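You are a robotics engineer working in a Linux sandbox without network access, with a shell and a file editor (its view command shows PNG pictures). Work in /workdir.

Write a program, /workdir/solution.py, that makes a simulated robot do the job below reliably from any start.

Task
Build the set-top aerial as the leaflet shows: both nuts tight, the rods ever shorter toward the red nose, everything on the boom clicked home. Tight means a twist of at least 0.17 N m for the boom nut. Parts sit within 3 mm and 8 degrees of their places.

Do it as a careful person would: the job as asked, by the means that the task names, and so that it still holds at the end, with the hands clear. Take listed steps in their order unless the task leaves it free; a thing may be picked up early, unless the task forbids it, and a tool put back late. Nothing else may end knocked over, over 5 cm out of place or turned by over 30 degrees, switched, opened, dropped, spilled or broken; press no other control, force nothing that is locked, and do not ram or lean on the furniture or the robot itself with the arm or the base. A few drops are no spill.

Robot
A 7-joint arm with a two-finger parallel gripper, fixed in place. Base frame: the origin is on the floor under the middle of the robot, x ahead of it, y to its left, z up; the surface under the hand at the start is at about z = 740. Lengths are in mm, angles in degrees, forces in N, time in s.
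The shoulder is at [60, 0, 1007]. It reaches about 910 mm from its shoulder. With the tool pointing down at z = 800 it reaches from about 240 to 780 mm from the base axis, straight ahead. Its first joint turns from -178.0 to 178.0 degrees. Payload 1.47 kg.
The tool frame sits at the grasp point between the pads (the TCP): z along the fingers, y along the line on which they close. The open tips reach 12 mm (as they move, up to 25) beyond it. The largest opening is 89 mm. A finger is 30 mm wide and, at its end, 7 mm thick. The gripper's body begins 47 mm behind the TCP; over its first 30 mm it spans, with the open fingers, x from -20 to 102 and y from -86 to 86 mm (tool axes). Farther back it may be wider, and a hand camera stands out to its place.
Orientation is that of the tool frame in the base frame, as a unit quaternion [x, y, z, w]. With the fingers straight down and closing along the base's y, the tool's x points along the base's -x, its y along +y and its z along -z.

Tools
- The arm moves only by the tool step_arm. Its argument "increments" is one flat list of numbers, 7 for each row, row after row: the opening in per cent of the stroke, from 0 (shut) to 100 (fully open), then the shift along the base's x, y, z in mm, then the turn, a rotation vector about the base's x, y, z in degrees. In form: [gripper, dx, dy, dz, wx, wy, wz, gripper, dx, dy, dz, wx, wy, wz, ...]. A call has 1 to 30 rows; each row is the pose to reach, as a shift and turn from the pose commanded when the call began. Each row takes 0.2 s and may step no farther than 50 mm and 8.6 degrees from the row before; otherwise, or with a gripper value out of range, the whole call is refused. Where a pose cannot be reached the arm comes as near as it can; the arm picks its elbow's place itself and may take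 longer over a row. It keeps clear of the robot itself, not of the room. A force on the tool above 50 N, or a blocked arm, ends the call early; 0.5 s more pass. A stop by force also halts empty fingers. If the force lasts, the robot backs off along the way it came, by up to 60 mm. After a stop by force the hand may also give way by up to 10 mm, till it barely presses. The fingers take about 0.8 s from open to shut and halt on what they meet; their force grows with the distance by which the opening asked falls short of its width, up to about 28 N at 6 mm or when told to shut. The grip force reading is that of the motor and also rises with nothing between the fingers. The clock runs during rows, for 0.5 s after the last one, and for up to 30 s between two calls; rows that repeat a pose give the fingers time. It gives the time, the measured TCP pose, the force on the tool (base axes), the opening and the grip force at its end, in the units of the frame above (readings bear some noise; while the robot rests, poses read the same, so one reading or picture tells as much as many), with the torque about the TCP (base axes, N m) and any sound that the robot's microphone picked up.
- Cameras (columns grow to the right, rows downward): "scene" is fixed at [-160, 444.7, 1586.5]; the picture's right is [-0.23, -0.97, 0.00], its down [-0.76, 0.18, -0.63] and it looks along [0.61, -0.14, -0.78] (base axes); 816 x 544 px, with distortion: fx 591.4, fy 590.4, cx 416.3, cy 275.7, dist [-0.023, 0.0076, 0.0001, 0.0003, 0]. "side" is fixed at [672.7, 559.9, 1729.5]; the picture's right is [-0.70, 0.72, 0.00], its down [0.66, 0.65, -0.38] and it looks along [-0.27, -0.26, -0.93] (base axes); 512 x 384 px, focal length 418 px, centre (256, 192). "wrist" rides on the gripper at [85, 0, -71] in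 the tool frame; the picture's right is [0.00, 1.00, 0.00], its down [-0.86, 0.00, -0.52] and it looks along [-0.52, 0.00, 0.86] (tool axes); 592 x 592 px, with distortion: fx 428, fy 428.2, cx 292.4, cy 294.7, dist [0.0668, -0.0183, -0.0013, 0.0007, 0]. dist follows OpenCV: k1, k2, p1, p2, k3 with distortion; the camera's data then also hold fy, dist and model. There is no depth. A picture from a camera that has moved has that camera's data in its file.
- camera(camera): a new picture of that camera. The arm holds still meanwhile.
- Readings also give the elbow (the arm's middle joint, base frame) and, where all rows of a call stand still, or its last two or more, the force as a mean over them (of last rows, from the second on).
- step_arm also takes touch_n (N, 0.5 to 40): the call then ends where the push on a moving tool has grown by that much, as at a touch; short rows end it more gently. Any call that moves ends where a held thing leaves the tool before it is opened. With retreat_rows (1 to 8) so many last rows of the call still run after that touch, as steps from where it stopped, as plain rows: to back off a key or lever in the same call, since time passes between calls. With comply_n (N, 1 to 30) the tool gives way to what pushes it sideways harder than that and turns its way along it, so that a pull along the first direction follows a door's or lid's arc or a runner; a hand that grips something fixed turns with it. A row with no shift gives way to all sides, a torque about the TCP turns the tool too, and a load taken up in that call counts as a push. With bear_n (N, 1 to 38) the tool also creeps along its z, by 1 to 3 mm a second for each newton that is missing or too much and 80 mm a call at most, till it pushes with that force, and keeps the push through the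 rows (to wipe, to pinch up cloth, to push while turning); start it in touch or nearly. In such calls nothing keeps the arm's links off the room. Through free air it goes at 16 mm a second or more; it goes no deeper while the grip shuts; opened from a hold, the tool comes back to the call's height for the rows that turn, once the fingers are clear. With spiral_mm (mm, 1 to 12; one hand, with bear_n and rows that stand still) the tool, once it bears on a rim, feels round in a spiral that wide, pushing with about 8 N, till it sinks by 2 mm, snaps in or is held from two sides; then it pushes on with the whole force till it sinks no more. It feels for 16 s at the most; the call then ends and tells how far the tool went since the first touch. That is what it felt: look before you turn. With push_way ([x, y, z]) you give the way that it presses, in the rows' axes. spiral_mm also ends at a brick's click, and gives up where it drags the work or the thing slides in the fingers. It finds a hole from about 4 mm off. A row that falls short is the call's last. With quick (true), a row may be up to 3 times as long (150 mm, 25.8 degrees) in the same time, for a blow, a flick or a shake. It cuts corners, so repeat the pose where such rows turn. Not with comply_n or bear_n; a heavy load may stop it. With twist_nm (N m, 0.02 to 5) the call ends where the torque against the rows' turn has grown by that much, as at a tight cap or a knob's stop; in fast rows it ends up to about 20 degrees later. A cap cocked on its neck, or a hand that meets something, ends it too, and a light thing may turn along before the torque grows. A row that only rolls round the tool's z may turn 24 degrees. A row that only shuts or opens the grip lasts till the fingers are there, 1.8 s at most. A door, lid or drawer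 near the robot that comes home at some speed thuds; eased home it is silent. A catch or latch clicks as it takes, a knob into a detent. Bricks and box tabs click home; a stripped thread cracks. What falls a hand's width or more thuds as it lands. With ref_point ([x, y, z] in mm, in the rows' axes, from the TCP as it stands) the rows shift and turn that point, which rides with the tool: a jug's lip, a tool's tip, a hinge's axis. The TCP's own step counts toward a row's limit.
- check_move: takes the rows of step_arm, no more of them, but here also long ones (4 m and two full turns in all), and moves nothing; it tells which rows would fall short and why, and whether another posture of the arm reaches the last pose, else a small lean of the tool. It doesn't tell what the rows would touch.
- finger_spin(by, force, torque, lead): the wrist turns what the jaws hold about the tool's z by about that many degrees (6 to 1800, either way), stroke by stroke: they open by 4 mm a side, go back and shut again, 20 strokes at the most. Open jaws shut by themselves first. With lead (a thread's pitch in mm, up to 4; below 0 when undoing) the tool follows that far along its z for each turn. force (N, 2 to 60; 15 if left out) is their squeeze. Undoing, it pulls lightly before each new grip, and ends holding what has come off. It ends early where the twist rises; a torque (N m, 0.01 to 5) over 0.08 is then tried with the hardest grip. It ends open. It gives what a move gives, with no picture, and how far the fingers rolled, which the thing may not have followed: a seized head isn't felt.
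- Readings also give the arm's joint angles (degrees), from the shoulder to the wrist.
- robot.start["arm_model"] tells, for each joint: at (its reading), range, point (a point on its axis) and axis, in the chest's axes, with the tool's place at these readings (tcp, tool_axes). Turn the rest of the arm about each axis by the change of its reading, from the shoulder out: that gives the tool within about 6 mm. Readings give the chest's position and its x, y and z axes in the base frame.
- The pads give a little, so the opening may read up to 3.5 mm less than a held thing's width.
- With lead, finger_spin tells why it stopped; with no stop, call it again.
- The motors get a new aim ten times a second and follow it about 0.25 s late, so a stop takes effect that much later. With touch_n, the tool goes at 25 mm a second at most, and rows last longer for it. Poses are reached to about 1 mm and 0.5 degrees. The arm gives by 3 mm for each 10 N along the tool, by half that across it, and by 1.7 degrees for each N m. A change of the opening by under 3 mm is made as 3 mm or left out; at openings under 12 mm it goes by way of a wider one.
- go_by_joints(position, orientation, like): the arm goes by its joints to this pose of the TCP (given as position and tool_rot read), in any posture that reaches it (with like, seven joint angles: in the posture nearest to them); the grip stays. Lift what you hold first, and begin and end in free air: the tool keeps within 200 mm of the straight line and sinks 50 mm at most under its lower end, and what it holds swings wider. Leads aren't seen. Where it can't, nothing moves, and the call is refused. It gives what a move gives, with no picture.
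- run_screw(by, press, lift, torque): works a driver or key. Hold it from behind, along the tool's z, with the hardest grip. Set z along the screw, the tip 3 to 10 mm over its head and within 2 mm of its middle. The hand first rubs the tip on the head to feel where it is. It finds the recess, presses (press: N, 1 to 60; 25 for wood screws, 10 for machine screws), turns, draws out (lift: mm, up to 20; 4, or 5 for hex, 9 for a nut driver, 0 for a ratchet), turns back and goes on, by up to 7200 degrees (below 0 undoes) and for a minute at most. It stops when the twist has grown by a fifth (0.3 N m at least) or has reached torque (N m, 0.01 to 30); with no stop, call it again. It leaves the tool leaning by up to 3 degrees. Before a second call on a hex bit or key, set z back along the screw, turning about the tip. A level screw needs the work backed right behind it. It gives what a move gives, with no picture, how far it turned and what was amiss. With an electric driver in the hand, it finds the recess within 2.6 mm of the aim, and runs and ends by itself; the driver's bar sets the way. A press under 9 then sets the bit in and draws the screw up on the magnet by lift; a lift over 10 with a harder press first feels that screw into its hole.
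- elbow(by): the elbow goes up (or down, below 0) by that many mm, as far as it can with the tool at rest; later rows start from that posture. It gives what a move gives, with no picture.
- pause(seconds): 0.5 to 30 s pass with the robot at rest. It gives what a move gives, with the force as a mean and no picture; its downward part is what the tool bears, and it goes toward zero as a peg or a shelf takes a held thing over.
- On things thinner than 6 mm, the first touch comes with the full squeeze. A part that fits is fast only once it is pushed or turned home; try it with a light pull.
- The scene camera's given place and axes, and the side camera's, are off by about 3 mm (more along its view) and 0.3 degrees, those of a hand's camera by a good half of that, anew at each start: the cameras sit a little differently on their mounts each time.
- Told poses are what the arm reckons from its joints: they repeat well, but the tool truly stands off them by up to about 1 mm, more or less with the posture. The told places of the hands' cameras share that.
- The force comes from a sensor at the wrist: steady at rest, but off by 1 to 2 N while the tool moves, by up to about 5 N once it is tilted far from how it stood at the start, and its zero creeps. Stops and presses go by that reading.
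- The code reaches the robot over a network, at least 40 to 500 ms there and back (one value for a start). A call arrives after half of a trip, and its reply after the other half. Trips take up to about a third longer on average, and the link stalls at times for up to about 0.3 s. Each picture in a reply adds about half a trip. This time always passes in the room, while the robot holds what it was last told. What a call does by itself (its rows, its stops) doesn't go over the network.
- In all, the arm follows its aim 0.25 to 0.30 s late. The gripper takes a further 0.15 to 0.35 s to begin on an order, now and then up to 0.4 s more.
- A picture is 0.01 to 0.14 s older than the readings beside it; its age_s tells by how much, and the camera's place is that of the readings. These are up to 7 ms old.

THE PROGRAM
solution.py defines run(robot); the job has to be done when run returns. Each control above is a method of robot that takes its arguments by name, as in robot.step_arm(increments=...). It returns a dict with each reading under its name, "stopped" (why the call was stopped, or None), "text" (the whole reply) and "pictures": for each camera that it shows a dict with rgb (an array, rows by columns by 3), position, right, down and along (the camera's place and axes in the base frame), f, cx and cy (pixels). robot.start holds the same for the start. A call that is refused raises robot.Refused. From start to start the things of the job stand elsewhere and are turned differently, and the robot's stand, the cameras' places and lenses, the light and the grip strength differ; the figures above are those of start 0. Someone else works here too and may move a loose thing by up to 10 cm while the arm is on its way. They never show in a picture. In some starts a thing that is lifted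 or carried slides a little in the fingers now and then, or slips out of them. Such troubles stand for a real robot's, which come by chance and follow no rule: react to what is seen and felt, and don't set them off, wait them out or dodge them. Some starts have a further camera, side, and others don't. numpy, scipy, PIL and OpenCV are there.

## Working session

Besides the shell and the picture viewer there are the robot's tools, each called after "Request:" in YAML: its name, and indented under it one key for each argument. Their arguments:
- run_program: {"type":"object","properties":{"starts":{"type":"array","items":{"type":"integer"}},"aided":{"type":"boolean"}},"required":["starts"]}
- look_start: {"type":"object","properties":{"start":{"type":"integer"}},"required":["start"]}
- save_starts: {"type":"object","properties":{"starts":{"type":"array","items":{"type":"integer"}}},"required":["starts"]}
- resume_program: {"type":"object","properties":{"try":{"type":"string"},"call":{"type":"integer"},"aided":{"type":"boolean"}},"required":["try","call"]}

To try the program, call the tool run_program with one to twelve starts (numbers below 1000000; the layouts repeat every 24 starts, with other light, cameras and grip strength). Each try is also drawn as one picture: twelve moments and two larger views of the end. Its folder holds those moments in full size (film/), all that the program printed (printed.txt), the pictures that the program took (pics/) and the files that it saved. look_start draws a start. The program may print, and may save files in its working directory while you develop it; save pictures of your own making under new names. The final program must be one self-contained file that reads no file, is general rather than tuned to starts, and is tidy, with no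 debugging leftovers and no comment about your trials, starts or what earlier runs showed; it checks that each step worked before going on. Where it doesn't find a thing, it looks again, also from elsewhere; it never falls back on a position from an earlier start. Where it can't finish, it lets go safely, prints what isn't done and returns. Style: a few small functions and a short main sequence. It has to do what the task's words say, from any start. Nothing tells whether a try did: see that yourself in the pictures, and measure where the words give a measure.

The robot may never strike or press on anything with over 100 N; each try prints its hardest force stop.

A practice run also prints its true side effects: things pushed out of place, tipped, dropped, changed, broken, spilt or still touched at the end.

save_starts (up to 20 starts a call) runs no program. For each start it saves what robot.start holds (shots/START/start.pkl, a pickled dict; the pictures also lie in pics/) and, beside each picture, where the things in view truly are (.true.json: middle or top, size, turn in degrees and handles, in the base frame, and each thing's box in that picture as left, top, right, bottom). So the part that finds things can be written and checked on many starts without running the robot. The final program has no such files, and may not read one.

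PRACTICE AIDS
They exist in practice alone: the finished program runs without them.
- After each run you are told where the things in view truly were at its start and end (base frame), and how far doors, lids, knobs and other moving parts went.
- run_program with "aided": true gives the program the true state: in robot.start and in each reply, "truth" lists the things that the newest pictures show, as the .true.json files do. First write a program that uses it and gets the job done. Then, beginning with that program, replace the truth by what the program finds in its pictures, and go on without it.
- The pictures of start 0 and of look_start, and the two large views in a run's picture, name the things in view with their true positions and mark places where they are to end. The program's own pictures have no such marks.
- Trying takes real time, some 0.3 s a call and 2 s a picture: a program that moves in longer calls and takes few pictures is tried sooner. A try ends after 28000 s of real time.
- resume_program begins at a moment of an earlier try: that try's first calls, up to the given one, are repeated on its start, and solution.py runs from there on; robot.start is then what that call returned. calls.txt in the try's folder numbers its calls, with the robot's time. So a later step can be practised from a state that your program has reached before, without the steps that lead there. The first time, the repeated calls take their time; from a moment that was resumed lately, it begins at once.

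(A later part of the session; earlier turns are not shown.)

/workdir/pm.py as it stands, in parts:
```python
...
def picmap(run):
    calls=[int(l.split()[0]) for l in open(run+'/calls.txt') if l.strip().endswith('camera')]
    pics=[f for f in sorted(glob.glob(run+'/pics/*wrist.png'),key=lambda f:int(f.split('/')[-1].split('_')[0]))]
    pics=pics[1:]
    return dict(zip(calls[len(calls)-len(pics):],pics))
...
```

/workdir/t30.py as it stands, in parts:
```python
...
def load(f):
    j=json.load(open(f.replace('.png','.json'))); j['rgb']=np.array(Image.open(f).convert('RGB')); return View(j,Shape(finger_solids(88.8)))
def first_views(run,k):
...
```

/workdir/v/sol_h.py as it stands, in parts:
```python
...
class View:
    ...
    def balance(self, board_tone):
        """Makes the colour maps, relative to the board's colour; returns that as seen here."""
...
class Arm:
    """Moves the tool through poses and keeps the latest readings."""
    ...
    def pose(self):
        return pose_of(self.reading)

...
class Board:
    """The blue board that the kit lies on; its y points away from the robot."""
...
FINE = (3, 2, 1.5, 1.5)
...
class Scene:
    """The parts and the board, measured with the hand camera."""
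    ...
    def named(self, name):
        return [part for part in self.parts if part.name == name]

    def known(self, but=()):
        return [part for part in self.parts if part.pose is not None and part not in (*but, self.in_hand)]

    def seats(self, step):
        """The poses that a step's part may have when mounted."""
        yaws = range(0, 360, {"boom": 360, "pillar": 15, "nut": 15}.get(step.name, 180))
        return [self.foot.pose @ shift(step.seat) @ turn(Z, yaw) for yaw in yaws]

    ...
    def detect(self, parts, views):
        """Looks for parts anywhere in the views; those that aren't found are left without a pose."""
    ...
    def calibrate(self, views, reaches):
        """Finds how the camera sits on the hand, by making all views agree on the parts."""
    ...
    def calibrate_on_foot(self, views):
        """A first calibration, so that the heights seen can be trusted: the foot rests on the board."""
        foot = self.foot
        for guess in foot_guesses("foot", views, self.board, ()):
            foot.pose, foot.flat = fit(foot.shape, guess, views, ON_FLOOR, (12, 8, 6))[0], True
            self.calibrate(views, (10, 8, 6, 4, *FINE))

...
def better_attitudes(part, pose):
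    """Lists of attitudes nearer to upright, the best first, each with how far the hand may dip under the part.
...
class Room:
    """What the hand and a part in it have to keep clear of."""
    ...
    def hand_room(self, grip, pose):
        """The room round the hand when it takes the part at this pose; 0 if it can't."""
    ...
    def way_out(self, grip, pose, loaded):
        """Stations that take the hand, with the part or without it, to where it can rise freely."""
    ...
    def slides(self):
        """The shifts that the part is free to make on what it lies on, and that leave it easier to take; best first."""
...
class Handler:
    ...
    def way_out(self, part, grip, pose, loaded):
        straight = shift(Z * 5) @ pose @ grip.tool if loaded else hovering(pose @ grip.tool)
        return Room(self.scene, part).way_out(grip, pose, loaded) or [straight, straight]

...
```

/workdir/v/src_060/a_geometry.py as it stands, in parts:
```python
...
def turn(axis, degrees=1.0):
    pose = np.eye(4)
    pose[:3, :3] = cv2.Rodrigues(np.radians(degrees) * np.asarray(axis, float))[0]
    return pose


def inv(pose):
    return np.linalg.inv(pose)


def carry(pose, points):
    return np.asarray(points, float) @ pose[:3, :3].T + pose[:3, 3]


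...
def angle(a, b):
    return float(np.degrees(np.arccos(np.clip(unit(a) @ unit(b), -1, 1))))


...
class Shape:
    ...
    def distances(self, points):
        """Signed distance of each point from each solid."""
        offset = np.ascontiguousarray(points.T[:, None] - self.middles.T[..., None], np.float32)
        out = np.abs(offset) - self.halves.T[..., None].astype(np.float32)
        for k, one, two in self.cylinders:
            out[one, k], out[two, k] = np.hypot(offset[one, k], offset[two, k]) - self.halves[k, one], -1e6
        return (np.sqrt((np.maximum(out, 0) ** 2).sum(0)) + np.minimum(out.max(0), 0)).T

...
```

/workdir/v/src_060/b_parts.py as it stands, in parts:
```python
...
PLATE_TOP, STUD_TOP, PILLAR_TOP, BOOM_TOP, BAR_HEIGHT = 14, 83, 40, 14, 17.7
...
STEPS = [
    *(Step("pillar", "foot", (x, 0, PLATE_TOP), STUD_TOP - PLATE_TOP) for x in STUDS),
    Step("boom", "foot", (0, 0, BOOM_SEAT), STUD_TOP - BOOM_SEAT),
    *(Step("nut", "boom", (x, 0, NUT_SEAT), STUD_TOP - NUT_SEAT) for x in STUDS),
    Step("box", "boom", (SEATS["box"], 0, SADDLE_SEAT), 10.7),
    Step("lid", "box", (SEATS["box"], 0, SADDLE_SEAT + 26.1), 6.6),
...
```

View /workdir/v/p.png

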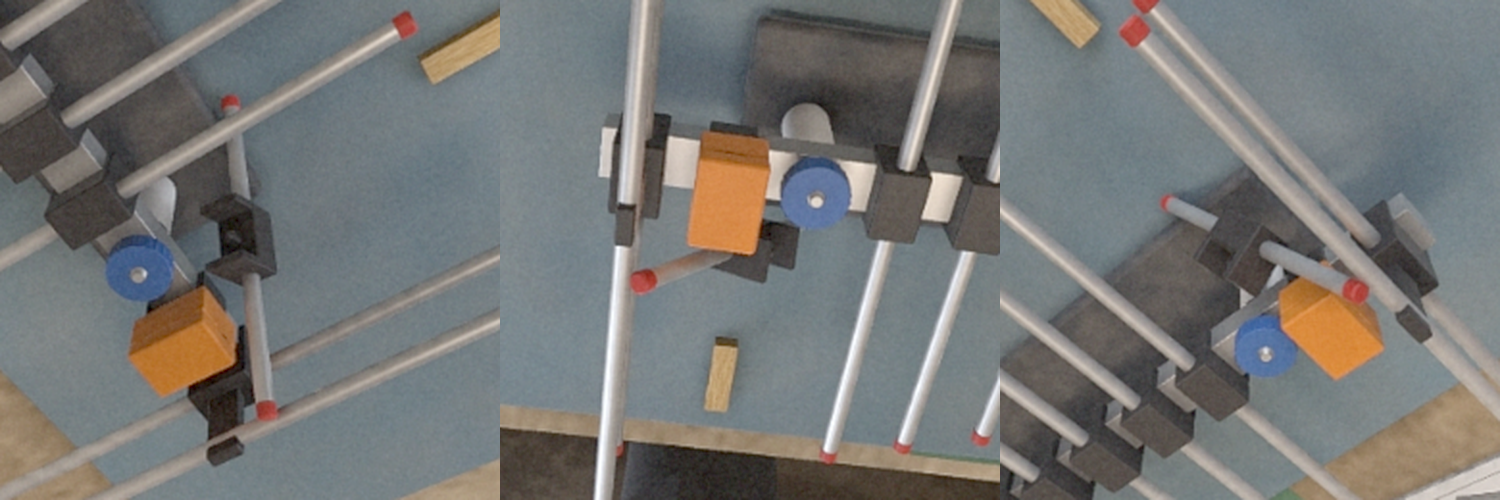

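```bash
cd /workdir && export OPENBLAS_NUM_THREADS=1 && cat src/b_parts.py && sed -n 1,222p src/a_geometry.py | grep -n "def \|^class " && cat > t41.py <<'E'
from t30 import *
import t30, time
from pm import picmap
S,views=first_views('060_start263',263)
t30.NOTE=lambda *a:None
S.calibrate_on_foot(views); S.detect(S.parts,views); S.calibrate(views,(4,3,2,*FINE[1:]))
S.foot.pose = S.foot.pose @ turn(Z, 180 * (S.foot.pose[:3, 0] @ S.board.pose[:3, 0] < 0))
for st in STEPS:
    if st.name=='rod 140': break
    p=next(p for p in S.named(st.name) if not p.mounted); p.pose=S.seats(st)[0]; p.mounted=True; p.flat=True
m=picmap('/workdir/runs/060_start263')
vs=[load(m[c]) for c in (440,443,447,449,452,456,458)]
for v in vs: v.pose=v.told@S.mounting; S.tone=v.balance(S.tone)
t30.NOTE=print
rod=S.named('rod 140')[0]; rod.pose=None; S.detect([rod],vs[:3]); S.detect([rod],vs[-3:])
print(rod.pose, carry(inv(S.board.pose),carry(rod.pose,[(0,-70,BAR_HEIGHT),(0,70,BAR_HEIGHT)])))
pickle.dump(dict(parts=[(p.name,p.pose,p.flat,p.mounted) for p in S.parts],board=S.board.__dict__,fixtures=S.fixtures),open('v/s263.pkl','wb'))
E
python3 t41.py
```

```text
# ---------------------------------------------------------------- the kit and the hand
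# A part's frame has its origin at the middle of its underside, z up and y along its rod or long
# side; the boom's and the foot's x points toward the nose.

def saddle(top):
    legs = [("black", (0, side * 12.2, 5.35), (17.6, 3.25, 10.7), None) for side in (1, -1)]
    pin = ("black", (0, 0, 7.2), (4, 4, 7), 2)
    return [("black", (0, 0, (10.7 + top) / 2), (17.6, 27.6, top - 10.7), None), *legs, pin]


def bar(length, height, root=13.8):
    end = length / 2 - 5.5
    return [solid for side in (1, -1) for solid in (
        ("metal", (0, side * (root + end) / 2, height), (6.8, end - root, 6.8), 1),
        ("red", (0, side * (end + 2.75), height), (6.8, 5.5, 6.8), 1))]


STUDS = (-111, 111)
SEATS = {"reflector": -175, "box": -143, "rod 260": -81, "rod 240": -49, "rod 220": -17,
         "rod 200": 15, "rod 180": 47, "rod 160": 79, "rod 140": 143, "rod 120": 175}
RODS = {f"rod {length}": length for length in range(260, 100, -20)}
EITHER_WAY_UP = ("pillar", "boom")
PLATE_TOP, STUD_TOP, PILLAR_TOP, BOOM_TOP, BAR_HEIGHT = 14, 83, 40, 14, 17.7
SHAPES = {
    "foot": Shape([("iron", (0, 0, PLATE_TOP / 2), (276, 83, PLATE_TOP), None)]
                  + [("metal", (x, 0, (PLATE_TOP + STUD_TOP) / 2), (5.8, 5.8, STUD_TOP - PLATE_TOP), 2)
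                     for x in STUDS], bevel=2.3),
    "pillar": Shape([("metal", (0, 0, 20), (20.2, 20.2, PILLAR_TOP), 2)], [(Z * PILLAR_TOP, 6.3, 1)]),
    "boom": Shape([("metal", (-2, 0, 7), (376, 20, BOOM_TOP), None), ("red", (190, 0, 7), (8, 20, BOOM_TOP), None)],
                  [(X * x + Z * z, 6.85 if x in STUDS else 5.05, way)
                   for x in (*STUDS, *SEATS.values()) for z, way in ((BOOM_TOP, 1), (0, -1))]),
    "nut": Shape([("blue", (0, 0, 8.35), (25, 25, 8.7), 2), ("blue", (0, 0, 2), (12, 12, 4), 2)], [(Z * 12.7, 6, 1)]),
    "box": Shape([("orange", (0, 0, 24.65), (23.6, 33.6, 16.1), None)] + saddle(16.6)),
    "lid": Shape([("orange", (0, 0, 10.1), (24, 34, 7), None), ("orange", (0, 0, 3.3), (18, 28, 6.6), None)]),
    "reflector": Shape(saddle(30) + bar(270, 22.6) + bar(270, 57.6, 6.75)
                       + [("black", (0, 0, 46.1), (5.6, 13.5, 32.2), None)]),
    **{name: Shape(saddle(24.5) + bar(length, BAR_HEIGHT)) for name, length in RODS.items()},
}

Step = collections.namedtuple("Step", "name base seat entry")
Step.__doc__ = "A part, what it goes on, its place on the foot, and how far above that it meets its guide."
BOOM_SEAT = PLATE_TOP + PILLAR_TOP
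NUT_SEAT, SADDLE_SEAT = BOOM_SEAT + BOOM_TOP, BOOM_SEAT + BOOM_TOP - 10.7
STEPS = [
    *(Step("pillar", "foot", (x, 0, PLATE_TOP), STUD_TOP - PLATE_TOP) for x in STUDS),
    Step("boom", "foot", (0, 0, BOOM_SEAT), STUD_TOP - BOOM_SEAT),
    *(Step("nut", "boom", (x, 0, NUT_SEAT), STUD_TOP - NUT_SEAT) for x in STUDS),
    Step("box", "boom", (SEATS["box"], 0, SADDLE_SEAT), 10.7),
    Step("lid", "box", (SEATS["box"], 0, SADDLE_SEAT + 26.1), 6.6),
    *(Step(name, "boom", (SEATS[name], 0, SADDLE_SEAT), 10.7) for name in ("reflector", *RODS)),
]

CAMERA = np.eye(4)
CAMERA[:3] = np.transpose([[0, 1, 0], [-0.8565, 0, -0.5161], [-0.5161, 0, 0.8565], [85, 0, -71]])


def tip_reach(gap):
    """How far the finger tips stand out beyond the tool's origin at this opening."""
    return np.sqrt(55 ** 2 - (gap / 2 - 9) ** 2) - 29.8


def finger_solids(gap):
    half, tip = gap / 2, tip_reach(gap)
    return [("hand", (0, side * (half + out), tip - back), size, None) for side in (1, -1)
            for out, back, size in ((3.5, 20.5, (31, 7, 41)), (10.75, 24.25, (18, 7.5, 33.5)),
                                    (16, 48, (28, 22, 14)), (26, 63, (28, 48, 18)))]


@functools.cache
def hand_shape(gap):
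    return Shape(finger_solids(gap) + [
        ("hand", (5, 0, -66), (54, 104, 38), None), ("hand", (0, 0, -120), (80, 104, 70), None),
        ("hand", (-44.5, 0, -104.5), (25, 36, 37), None), ("hand", (92, 0, -86), (36, 32, 36), None),
        ("hand", (58, 0, -112), (44, 30, 26), None), ("hand", (0, 0, -225), (90, 90, 140), 2)])


20:class Setback(Exception):
24:class GiveUp(Exception):
30:def shift(*offset):
36:def turn(axis, degrees=1.0):
42:def inv(pose):
46:def carry(pose, points):
50:def unit(vectors):
54:def norm(vector):
58:def heading(vector):
62:def wrap(degrees):
66:def angle(a, b):
70:def turn_between(start, end):
75:def alike(one, two, distance, degrees):
79:def nudge(pose, step, pivot):
84:def is_upright(pose):
88:def righted(pose, up, pivot):
95:class Shape:
98:    def __init__(self, solids, holes=(), bevel=0.6):
112:    def joined(self, other, offset):
116:    def distances(self, points):
124:    def crossings(self, points, ways, grow):
138:    def hides(self, points, eye, grow):
143:    def cloud(self):
154:    def sparse(self):
159:    def edges(self):
176:    def _block_edges(self, k):
184:    def _cylinder_edges(self, k):
196:    def outline(self, eye):
213:def spread(half, spacing):
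219:def circle(a, b, count):
board 2443 135.25
detect rod 140 0.31 False u-132 v-5 z60 tilt98 [353. 398. 808.]
detect rod 140 0.32 False u-131 v-5 z60 tilt99 [353. 398. 808.]
[[  0.08  -0.23  -0.97 370.5 ]
 [ -0.84   0.52  -0.19 401.45]
 [  0.54   0.83  -0.15 810.33]
 [  0.     0.     0.     1.  ]] [[ -94.68  -19.32  749.92]
 [-168.16    9.8   865.47]]
```

```bash
cd /workdir && export OPENBLAS_NUM_THREADS=1 && cat > t42.py <<'E'
from t30 import *
import time
def scene(f,k):
    st=pickle.load(open(f'/workdir/shots/{k%24}/start.pkl','rb')); S=Scene(Arm(type('R',(),{'start':st})))
    d=pickle.load(open(f,'rb')); S.board=Board.__new__(Board); S.board.__dict__.update(d['board']); S.fixtures=d['fixtures']
    for p,(n,pose,flat,m) in zip(S.parts,d['parts']): p.pose,p.flat,p.mounted=pose,flat,m
    return S
if __name__=='__main__':
    S=scene('v/s263.pkl',263); rod=S.named('rod 140')[0]; R=Room(S,rod); pose=rod.pose
    print(len(R.grips))
    ok=[g for g in R.grips if R.hand_room(g,pose)]; print('room',len(ok))
    for g in ok[:40]:
        print(g.tool[:3,3].round(),g.width,g.gap,round(g.cost,1),'lean',round(angle((pose@g.tool)[:3,2],-Z)),round(R.hand_room(g,pose),1),bool(R.way_out(g,pose,False)),bool(R.way_out(g,pose,True)))
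    for o in S.known([rod]):
        d=rod.shape.distances(carry(inv(pose),o.cloud)).min()
        if d<15: print(o.name,d.round(1))
    print([ (len(a),dip) for a,dip in better_attitudes(rod,pose)], len(R.slides()))
E
python3 t42.py; sed -n 95,155p src/a_geometry.py; grep -n "def settled" -A22 src/*.py | cut -d- -f3- | head -50
```

```text
7116
room 0
foot 0.2
boom 1.9
reflector 0.5
box -1.1
lid 4.0
nut 11.3
pillar 9.9
[(1, 0), (1, 0), (1, 0), (1, 8), (1, 8), (1, 8)] 29
class Shape:
    """Blocks and cylinders, each (colour, middle, size, cylinder's axis or None), the main one first."""

    def __init__(self, solids, holes=(), bevel=0.6):
        self.colours = np.array([s[0] for s in solids])
        self.middles = np.array([s[1] for s in solids], float)
        self.halves = np.array([s[2] for s in solids], float) / 2
        self.round = np.array([[s[3] not in (None, k) for k in range(3)] for s in solids])
        self.cylinders = [(k, *np.flatnonzero(across)) for k, across in enumerate(self.round) if across.any()]
        self.low = (self.middles - self.halves).min(0)
        self.high = (self.middles + self.halves).max(0)
        self.middle = (self.low + self.high) / 2
        self.core = self.middles[0]
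        self.solids, self.holes, self.bevel = solids, holes, bevel
        self.corners = np.concatenate([self.middles + self.halves * signs
                                       for signs in itertools.product((1, -1), repeat=3)])

    def joined(self, other, offset):
        moved = [(colour, offset + middle, size, axis) for colour, middle, size, axis in other.solids]
        return Shape(self.solids + moved, self.holes, self.bevel)

    def distances(self, points):
        """Signed distance of each point from each solid."""
        offset = np.ascontiguousarray(points.T[:, None] - self.middles.T[..., None], np.float32)
        out = np.abs(offset) - self.halves.T[..., None].astype(np.float32)
        for k, one, two in self.cylinders:
            out[one, k], out[two, k] = np.hypot(offset[one, k], offset[two, k]) - self.halves[k, one], -1e6
        return (np.sqrt((np.maximum(out, 0) ** 2).sum(0)) + np.minimum(out.max(0), 0)).T

    def crossings(self, points, ways, grow):
        """Where each line enters and leaves each solid; it enters after it leaves on a miss."""
        offset, halves = points[:, None] - self.middles, self.halves + grow
        ways = np.where(np.abs(ways) < 1e-9, 1e-9, ways)[:, None]
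        one, two = (-halves - offset) / ways, (halves - offset) / ways
        enter, leave = np.minimum(one, two).max(-1), np.maximum(one, two).min(-1)
        a = (ways ** 2 * self.round).sum(-1) + 1e-12
        b = (ways * offset * self.round).sum(-1)
        c = (offset ** 2 * self.round).sum(-1) - (halves * self.round).max(1) ** 2
        root = np.sqrt(np.maximum(b * b - a * c, 0))
        is_round = self.round.any(1)
        return (np.where(is_round, np.maximum(enter, (-b - root) / a), enter),
                np.where(is_round, np.minimum(leave, (-b + root) / a), leave))

    def hides(self, points, eye, grow):
        enter, leave = self.crossings(points, unit(eye - points), grow)
        return ((leave > enter) & (leave > 0)).any(1)

    def cloud(self):
        """Points on the solids' surfaces, at most 4 mm apart."""
        clouds = []
        for middle, half, is_round in zip(self.middles, self.halves, self.round):
            grid = np.stack(np.meshgrid(*(np.linspace(-1, 1, int(h / 2) + 2 + r) for h, r in zip(half, is_round))), -1)
            grid = grid[np.abs(grid).max(-1) == 1]
            grid[:, is_round] /= np.maximum(np.linalg.norm(grid[:, is_round], axis=1, keepdims=True), 1)
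            clouds.append(middle + grid * half)
        return np.concatenate(clouds)

    def sparse(self):
        """The corners, and a few of the cloud's points."""
src/f_find.py:141:def settled(shape, pose, floors):
    """The pose tipped onto its nearest face, on the nearest of the floors."""
    up = pose[:3, np.abs(pose[2, :3]).argmax()]
    return dropped(shape, righted(pose, up * np.sign(up[2]), carry(pose, shape.middle)), floors)
```

```bash
cd /workdir && cmp solution.py v/sol_h.py && echo same && wc solution.py && grep -n "open(\|truth\|pickle\|imwrite\|np.save\|start [0-9]" solution.py | head -20; sed -n 1,60p solution.py
```

```text
same
  2117  13021 107745 solution.py
"""Builds the set-top aerial: pillars, boom, nuts, terminal box, lid, reflector, rods.

Parts are found by colour and measured by fitting their shapes to the edges in the hand camera's
pictures. Lengths are in mm, angles in degrees; poses are 4 x 4 matrices in the base frame.
"""
import collections
import contextlib
import functools
import itertools

import cv2
import numpy as np
from scipy.spatial import cKDTree
from scipy.spatial.distance import cdist
from scipy.spatial.transform import Rotation

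X, Y, Z = np.eye(3)


class Setback(Exception):
    """A step went wrong; it can be tried again after a new look."""


class GiveUp(Exception):
    """The job cannot be finished."""


# ---------------------------------------------------------------- poses

def shift(*offset):
    pose = np.eye(4)
    pose[:3, 3] = np.ravel(offset)
    return pose


def turn(axis, degrees=1.0):
    pose = np.eye(4)
    pose[:3, :3] = cv2.Rodrigues(np.radians(degrees) * np.asarray(axis, float))[0]
    return pose


def inv(pose):
    return np.linalg.inv(pose)


def carry(pose, points):
    return np.asarray(points, float) @ pose[:3, :3].T + pose[:3, 3]


def unit(vectors):
    return vectors / (np.linalg.norm(vectors, axis=-1, keepdims=True) + 1e-12)


def norm(vector):
    return float(np.linalg.norm(vector))


def heading(vector):
    return float(np.degrees(np.arctan2(vector[1], vector[0])))
```

```bash
cd /workdir && cat src/j_build.py
```

```text
# ---------------------------------------------------------------- building

CLIPPED = ("lid", *SEATS)
SIGHT, MOST_TRIALS = 24, 28
THREAD_PITCH, NUT_TORQUE, HARDEST_PUSH = 1.0, 0.35, 32


class Builder(Handler):
    """Mounts parts on the foot."""

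    def outlook(self, steps):
        return [carry(self.scene.seats(step)[0], SHAPES[step.name].cloud) for step in steps]

    def make_way(self, step):
        """Moves a loose part that this step would hem in; tells whether there was one."""
        coming, first = self.outlook([step]), STEPS.index(step)
        for k, later in enumerate(STEPS[first:]):
            for part in self.scene.known():
                if (part.name == later.name != step.name and not part.mounted
                        and np.linalg.norm((coming[0] - part.place)[:, :2], axis=1).min() < 70
                        and Room(self.scene, part, coming).hems_in(self.scene.seats(later))
                        and self.rearrange(part, self.scene.seats(later), self.outlook(STEPS[first:first + k]))):
                    return True
        return False

    def clear_round(self, part):
        """Moves a loose neighbour away from a part that can't be taken; tells whether there was one."""
        gaps = {other: cKDTree(part.cloud).query(other.cloud)[0].min()
                for other in self.scene.known([part]) if not other.mounted}
        return any(self.rearrange(other, self.scene.seats(next(step for step in STEPS if step.name == other.name)))
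                   for other in sorted(gaps, key=gaps.get) if gaps[other] < 22)

    def handiest(self, name, tools):
        """Which of the tool's poses takes the least turning; for a nut, the wrist needs room to turn on."""
        wrist = NUT_WRIST if name == "nut" else 0.8 * self.arm.reading["joint angles"][6]
        joints = [self.arm.kinematics.solve(shift(Z * 36) @ tool) for tool in tools]
        return int(np.argmin([999 if q is None else abs(q[6] - wrist) for q in joints]))

    def bring(self, target):
        """Carries the held part to a pose. It is turned while it is low, and rises well away from the table's edge."""
        arm, scene, part = self.arm, self.scene, self.scene.in_hand
        here, there = (carry(tool @ self.hold, part.shape.core) for tool in (arm.aim, target))
        along, across, _ = carry(inv(scene.foot.pose), here)
        beyond_boom = abs(along) > SHAPES["boom"].high[0]
        turned = shift(here - there - across * beyond_boom * scene.foot.pose[:3, 1]) @ target
        if (beyond_boom or part.shape.high.max() < 60) and not alike(turned, arm.aim, 30, 30):
            if halfway := arm.overhead(turned, scene.relief):
                arm.travel(halfway[0], scene.relief)
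        arm.travel(target, scene.relief)

    def line_up(self, step, way):
        """Measures the held part and its base in one picture; gives the tool's pose at the seat."""
        arm, scene = self.arm, self.scene
        for _ in range(3):
            view = scene.look()
            self.hold = scene.measure_hold(self.hold, view)
            scene.refresh(scene.named(step.base)[0], view)
            home = self.scene.seats(step)[way] @ inv(self.hold)
            above = shift(Z * (step.entry + SIGHT)) @ home
            if alike(above, arm.pose, 3, 1.5):
                break
            arm.follow(above)
        return home

    def aim_at(self, entry):
        """Goes to a pose, and makes up for some of what the arm misses it by."""
        arm = self.arm
        arm.follow(entry, pace=5, touch_n=4)
        miss = np.r_[entry[:2, 3] - arm.pose[:2, 3], 0, turn_between(arm.pose, entry)]
        NOTE("miss", miss.round(2))
        if norm(miss) > 0.6:
            arm.rows([nudge(arm.aim, miss / 2, arm.aim[:3, 3])])

    def lower(self, home, slack):
        """Lowers the held part over its guide, feeling round if it meets the rim; tells whether it got there."""
        arm = self.arm
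        for trial in range(3):
            arm.move(shift(Z * (home[2, 3] - 3 - arm.aim[2, 3])) @ arm.aim, pace=3, touch_n=3)
            NOTE("lowered", round(arm.pose[2, 3] - home[2, 3], 1), carry(inv(home), arm.pose[:3, 3])[:2].round(2), arm.force)
            self.check_hold()
            if arm.pose[2, 3] < home[2, 3] + slack:
                return norm((arm.pose - home)[:2, 3]) < 5
            if trial == 1:
                arm.rows([arm.aim] * 5, bear_n=8, spiral_mm=3)
                NOTE("spiral", arm.reading["stopped"], arm.reading.get("the tool went since the first touch"))
                arm.move(arm.pose)
        return False

    def press(self, rest, clips):
        """Presses straight down till one more clip has snapped in, then eases off; tells whether one has."""
        arm = self.arm
        for _ in range(14):
            push = arm.force - rest
            if push[2] > (1 if arm.clips > clips else HARDEST_PUSH):
                break
            arm.rows([shift(0.3 * push[0], 0.3 * push[1], -3) @ arm.aim] * 2)
        snapped = arm.clips > clips
        NOTE("pressed", snapped, push.round(1), arm.pose[:3, 3])
        arm.move(shift(Z * -1.8 * snapped) @ arm.pose, pace=4)
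        return snapped

    def press_on(self, part):
        """Checks that a clipped part is in its place, and presses it down with the finger tips."""
        arm, scene, gap = self.arm, self.scene, 12 * (part.name in ("box", "lid"))
        tools = [part.pose @ tool_at(Z * part.shape.high[2], way, 0, 0, gap) for way in (X, -X)]
        tool, arm.opening, part.mounted = tools[self.handiest(part.name, tools)], opening(gap), False
        arm.travel(hovering(tool), scene.ceiling)
        scene.sight(part, scene.look(), ON_SEAT)
        rest, clips = arm.force, arm.clips
        arm.move(shift(Z * -3) @ tool, pace=4, touch_n=4)
        self.press(rest, clips)
        arm.follow(hovering(tool), pace=10)
        part.mounted = True

    def clipped(self):
        return [part for part in self.scene.parts if part.mounted and part.name in CLIPPED]

    def secure(self, place):
        """If a clip was heard to pop, presses on the clipped parts, the nearest first, till it has snapped again."""
        for part in sorted(self.clipped(), key=lambda part: norm(part.place - place)):
            if self.arm.clips < len(self.clipped()):
                NOTE("secure", part.name, self.arm.clips)
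                print(f"A clip may be loose: pressing the {part.name} on again.")
                self.press_on(part)
        self.arm.clips = len(self.clipped())

    def holds_fast(self, rest):
        """Tries the held part with a light pull."""
        arm, start = self.arm, self.arm.pose
        for _ in range(12):
            if (arm.force - rest)[2] < -2.5 or arm.pose[2, 3] > start[2, 3] + 2.5:
                break
            arm.rows([shift(Z) @ arm.aim] * 2)
        fast = (arm.force - rest)[2] < -2.5 and arm.pose[2, 3] < start[2, 3] + 1.5
        NOTE("pull", fast, arm.force - rest, arm.pose[2, 3] - start[2, 3])
        arm.move(start)
        return fast

    def start_thread(self, rest):
        """Turns the nut most of a turn onto its stud; tells whether the thread has caught."""
        arm, start = self.arm, self.arm.aim
        stud = (arm.pose @ self.hold)[:3, 3]
        arm.move(*(nudge(start, np.r_[0, 0, -1.5 - THREAD_PITCH * degrees / 360, 0, 0, -degrees], stud)
                   for degrees in range(0, 281, 40)), twist_nm=0.25)
        NOTE("thread", arm.reading["stopped"], arm.force, arm.pose[:3, 3] - start[:3, 3])
        arm.move(arm.pose)
        return self.holds_fast(rest)

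    def tighten(self, nut):
        """Spins a nut down its stud till the twist rises."""
        arm = self.arm
        for _ in range(5):
            over = shift(nut.pose[:3, 3] + Z * (6 + tip_reach(24))) @ down(heading(-arm.pose[:3, 0]))
            arm.follow(over, pace=4, touch_n=5)
            reading = arm.call("finger_spin", by=900, force=15, torque=NUT_TORQUE, lead=0.1)
            NOTE("spin", reading["fingers rolled"], reading["stopped"], reading["position"])
            if "twist" in (reading["stopped"] or ""):
                return
        raise Setback("the nut does not get tight")

    def fasten(self, step, home):
        """Takes the held part down to its seat and makes it fast there; tells whether it is."""
        rest, clips = self.arm.force, self.arm.clips
        if step.name == "nut":
            return self.lower(home, 11) and self.start_thread(rest)
        return (self.lower(home, min(4, step.entry / 2))
                and (step.name not in CLIPPED or self.press(rest, clips) or self.holds_fast(rest)))

    def insert(self, step):
        """Brings the held part onto its seat; it backs off and aims anew if the part won't go."""
        arm = self.arm
        way = self.handiest(step.name, [seat @ inv(self.hold) for seat in self.scene.seats(step)])
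        for _ in range(4):
            self.bring(shift(Z * (step.entry + SIGHT)) @ self.scene.seats(step)[way] @ inv(self.hold))
            home = self.line_up(step, way)
            self.aim_at(shift(Z * (step.entry + 3)) @ home)
            if self.fasten(step, home):
                NOTE("home", step.name, carry(inv(home), arm.pose[:3, 3]).round(2))
                return
            if arm.move(shift(Z * (home[2, 3] + step.entry + 10 - arm.aim[2, 3])) @ arm.aim, pace=3, touch_n=7):
                arm.move(arm.pose)
                self.let_go(self.grip.width + 4)
                raise Setback("it is stuck")
        raise Setback("it does not go on")

    def finish(self, step, part):
        """Lets go of a part on its seat, tightens it if it is a nut, and checks that it stays."""
        arm, scene = self.arm, self.scene
        self.let_go(self.grip.width + (3.5 if step.name in RODS else 6))
        part.pose, part.flat = min(self.scene.seats(step), key=lambda seat: norm(turn_between(seat, part.pose))), True
        if step.name == "nut":
            self.tighten(part)
        arm.follow(shift(Z * HOVER) @ arm.aim, pace=10)
        if scene.sight(part, scene.look(), ON_SEAT)[2, 3] > part.pose[2, 3] + 3:
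            raise Setback("it has not stayed on its seat")
        NOTE("done", step.name, arm.clips)
        part.mounted = True
        self.secure(part.place)

    def settle(self, step, part):
        """Tries a part that already lies on its seat, and puts it on anew if it is loose."""
        if step.name in CLIPPED:
            self.press_on(part)
            part.mounted = self.arm.clips >= len(self.clipped())
        if not part.mounted:
            grips = [grip._replace(gap=grip.width + (3.5 if step.name in RODS else 9))
                     for grip in mounting_grips(step.name) if not grip.cost]
            self.grasp(part, grips[self.handiest(step.name, [part.pose @ grip.tool for grip in grips])])
            home = shift(self.scene.seats(step)[0][:3, 3] - part.pose[:3, 3]) @ self.arm.pose
            if not (self.lower(home, 4) if step.base == "foot" else self.holds_fast(self.arm.force)):
                self.insert(step)
            self.finish(step, part)

    def advance(self, step, trial):
        """Mounts a step's part, or does something that has to come first."""
        parts, seats = self.locate(step.name), self.scene.seats(step)
        for part in parts:
            if self.scene.is_seated(step, part.pose):
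                self.settle(step, part)
                return
        if trial < MOST_TRIALS / 2 and self.make_way(step):
            return
        for part in parts:
            if grip := Room(self.scene, part).mounting_grip(part.pose, seats):
                self.take(part, grip)
                self.insert(step)
                self.finish(step, part)
                return
        part = parts[trial % len(parts)]
        if not (self.rearrange(part, seats) or self.clear_round(part) or self.shove(part)):
            part.doubted = True

    def survey(self):
        """Finds the kit; after a setback it looks anew from another height."""
        for height in (350, 420, 300):
            self.scene = Scene(self.arm)
            try:
                return self.scene.survey(height)
            except Setback as setback:
                NOTE("SETBACK survey", setback, self.arm.reading["stopped"])
                print(f"The kit needs another look: {setback}.")
                self.withdraw()
        raise GiveUp("the kit could not be made out")

    def build(self):
        """Does the leaflet's steps in their order, with new tries after setbacks."""
        trials = collections.Counter()
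        while to_do := self.scene.to_do():
            step = to_do[0]
            trials[step] += 1
            if trials[step] > MOST_TRIALS:
                raise GiveUp(f"the {step.name} could not be mounted")
            self.last_grasp = None
            try:
                self.advance(step, trials[step])
            except Setback as setback:
                NOTE("SETBACK", step.name, setback, self.arm.reading["stopped"])
                print(f"The {step.name} needs another try: {setback}.")
                if self.last_grasp is not None:
                    self.scene.failed_grasps.append(self.last_grasp)
                self.free_hand()

    def withdraw(self):
        """Empties the hand and lifts it clear of everything."""
        arm, scene = self.arm, self.scene
        with contextlib.suppress(Setback, GiveUp):
            self.free_hand()
        with contextlib.suppress(Setback):
            arm.move(arm.raised(arm.aim, scene.ceiling + 60 if scene.board else 0))


def run(robot):
    builder = Builder(robot)
    HOOK(builder)
    try:
        builder.survey()
        HOOK(builder)
        builder.build()
        print("The aerial is built.")
    except (Setback, GiveUp) as trouble:
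        print(f"Stopped, since {trouble}. Not mounted: {', '.join(step.name for step in builder.scene.to_do())}.")
    builder.withdraw()
```

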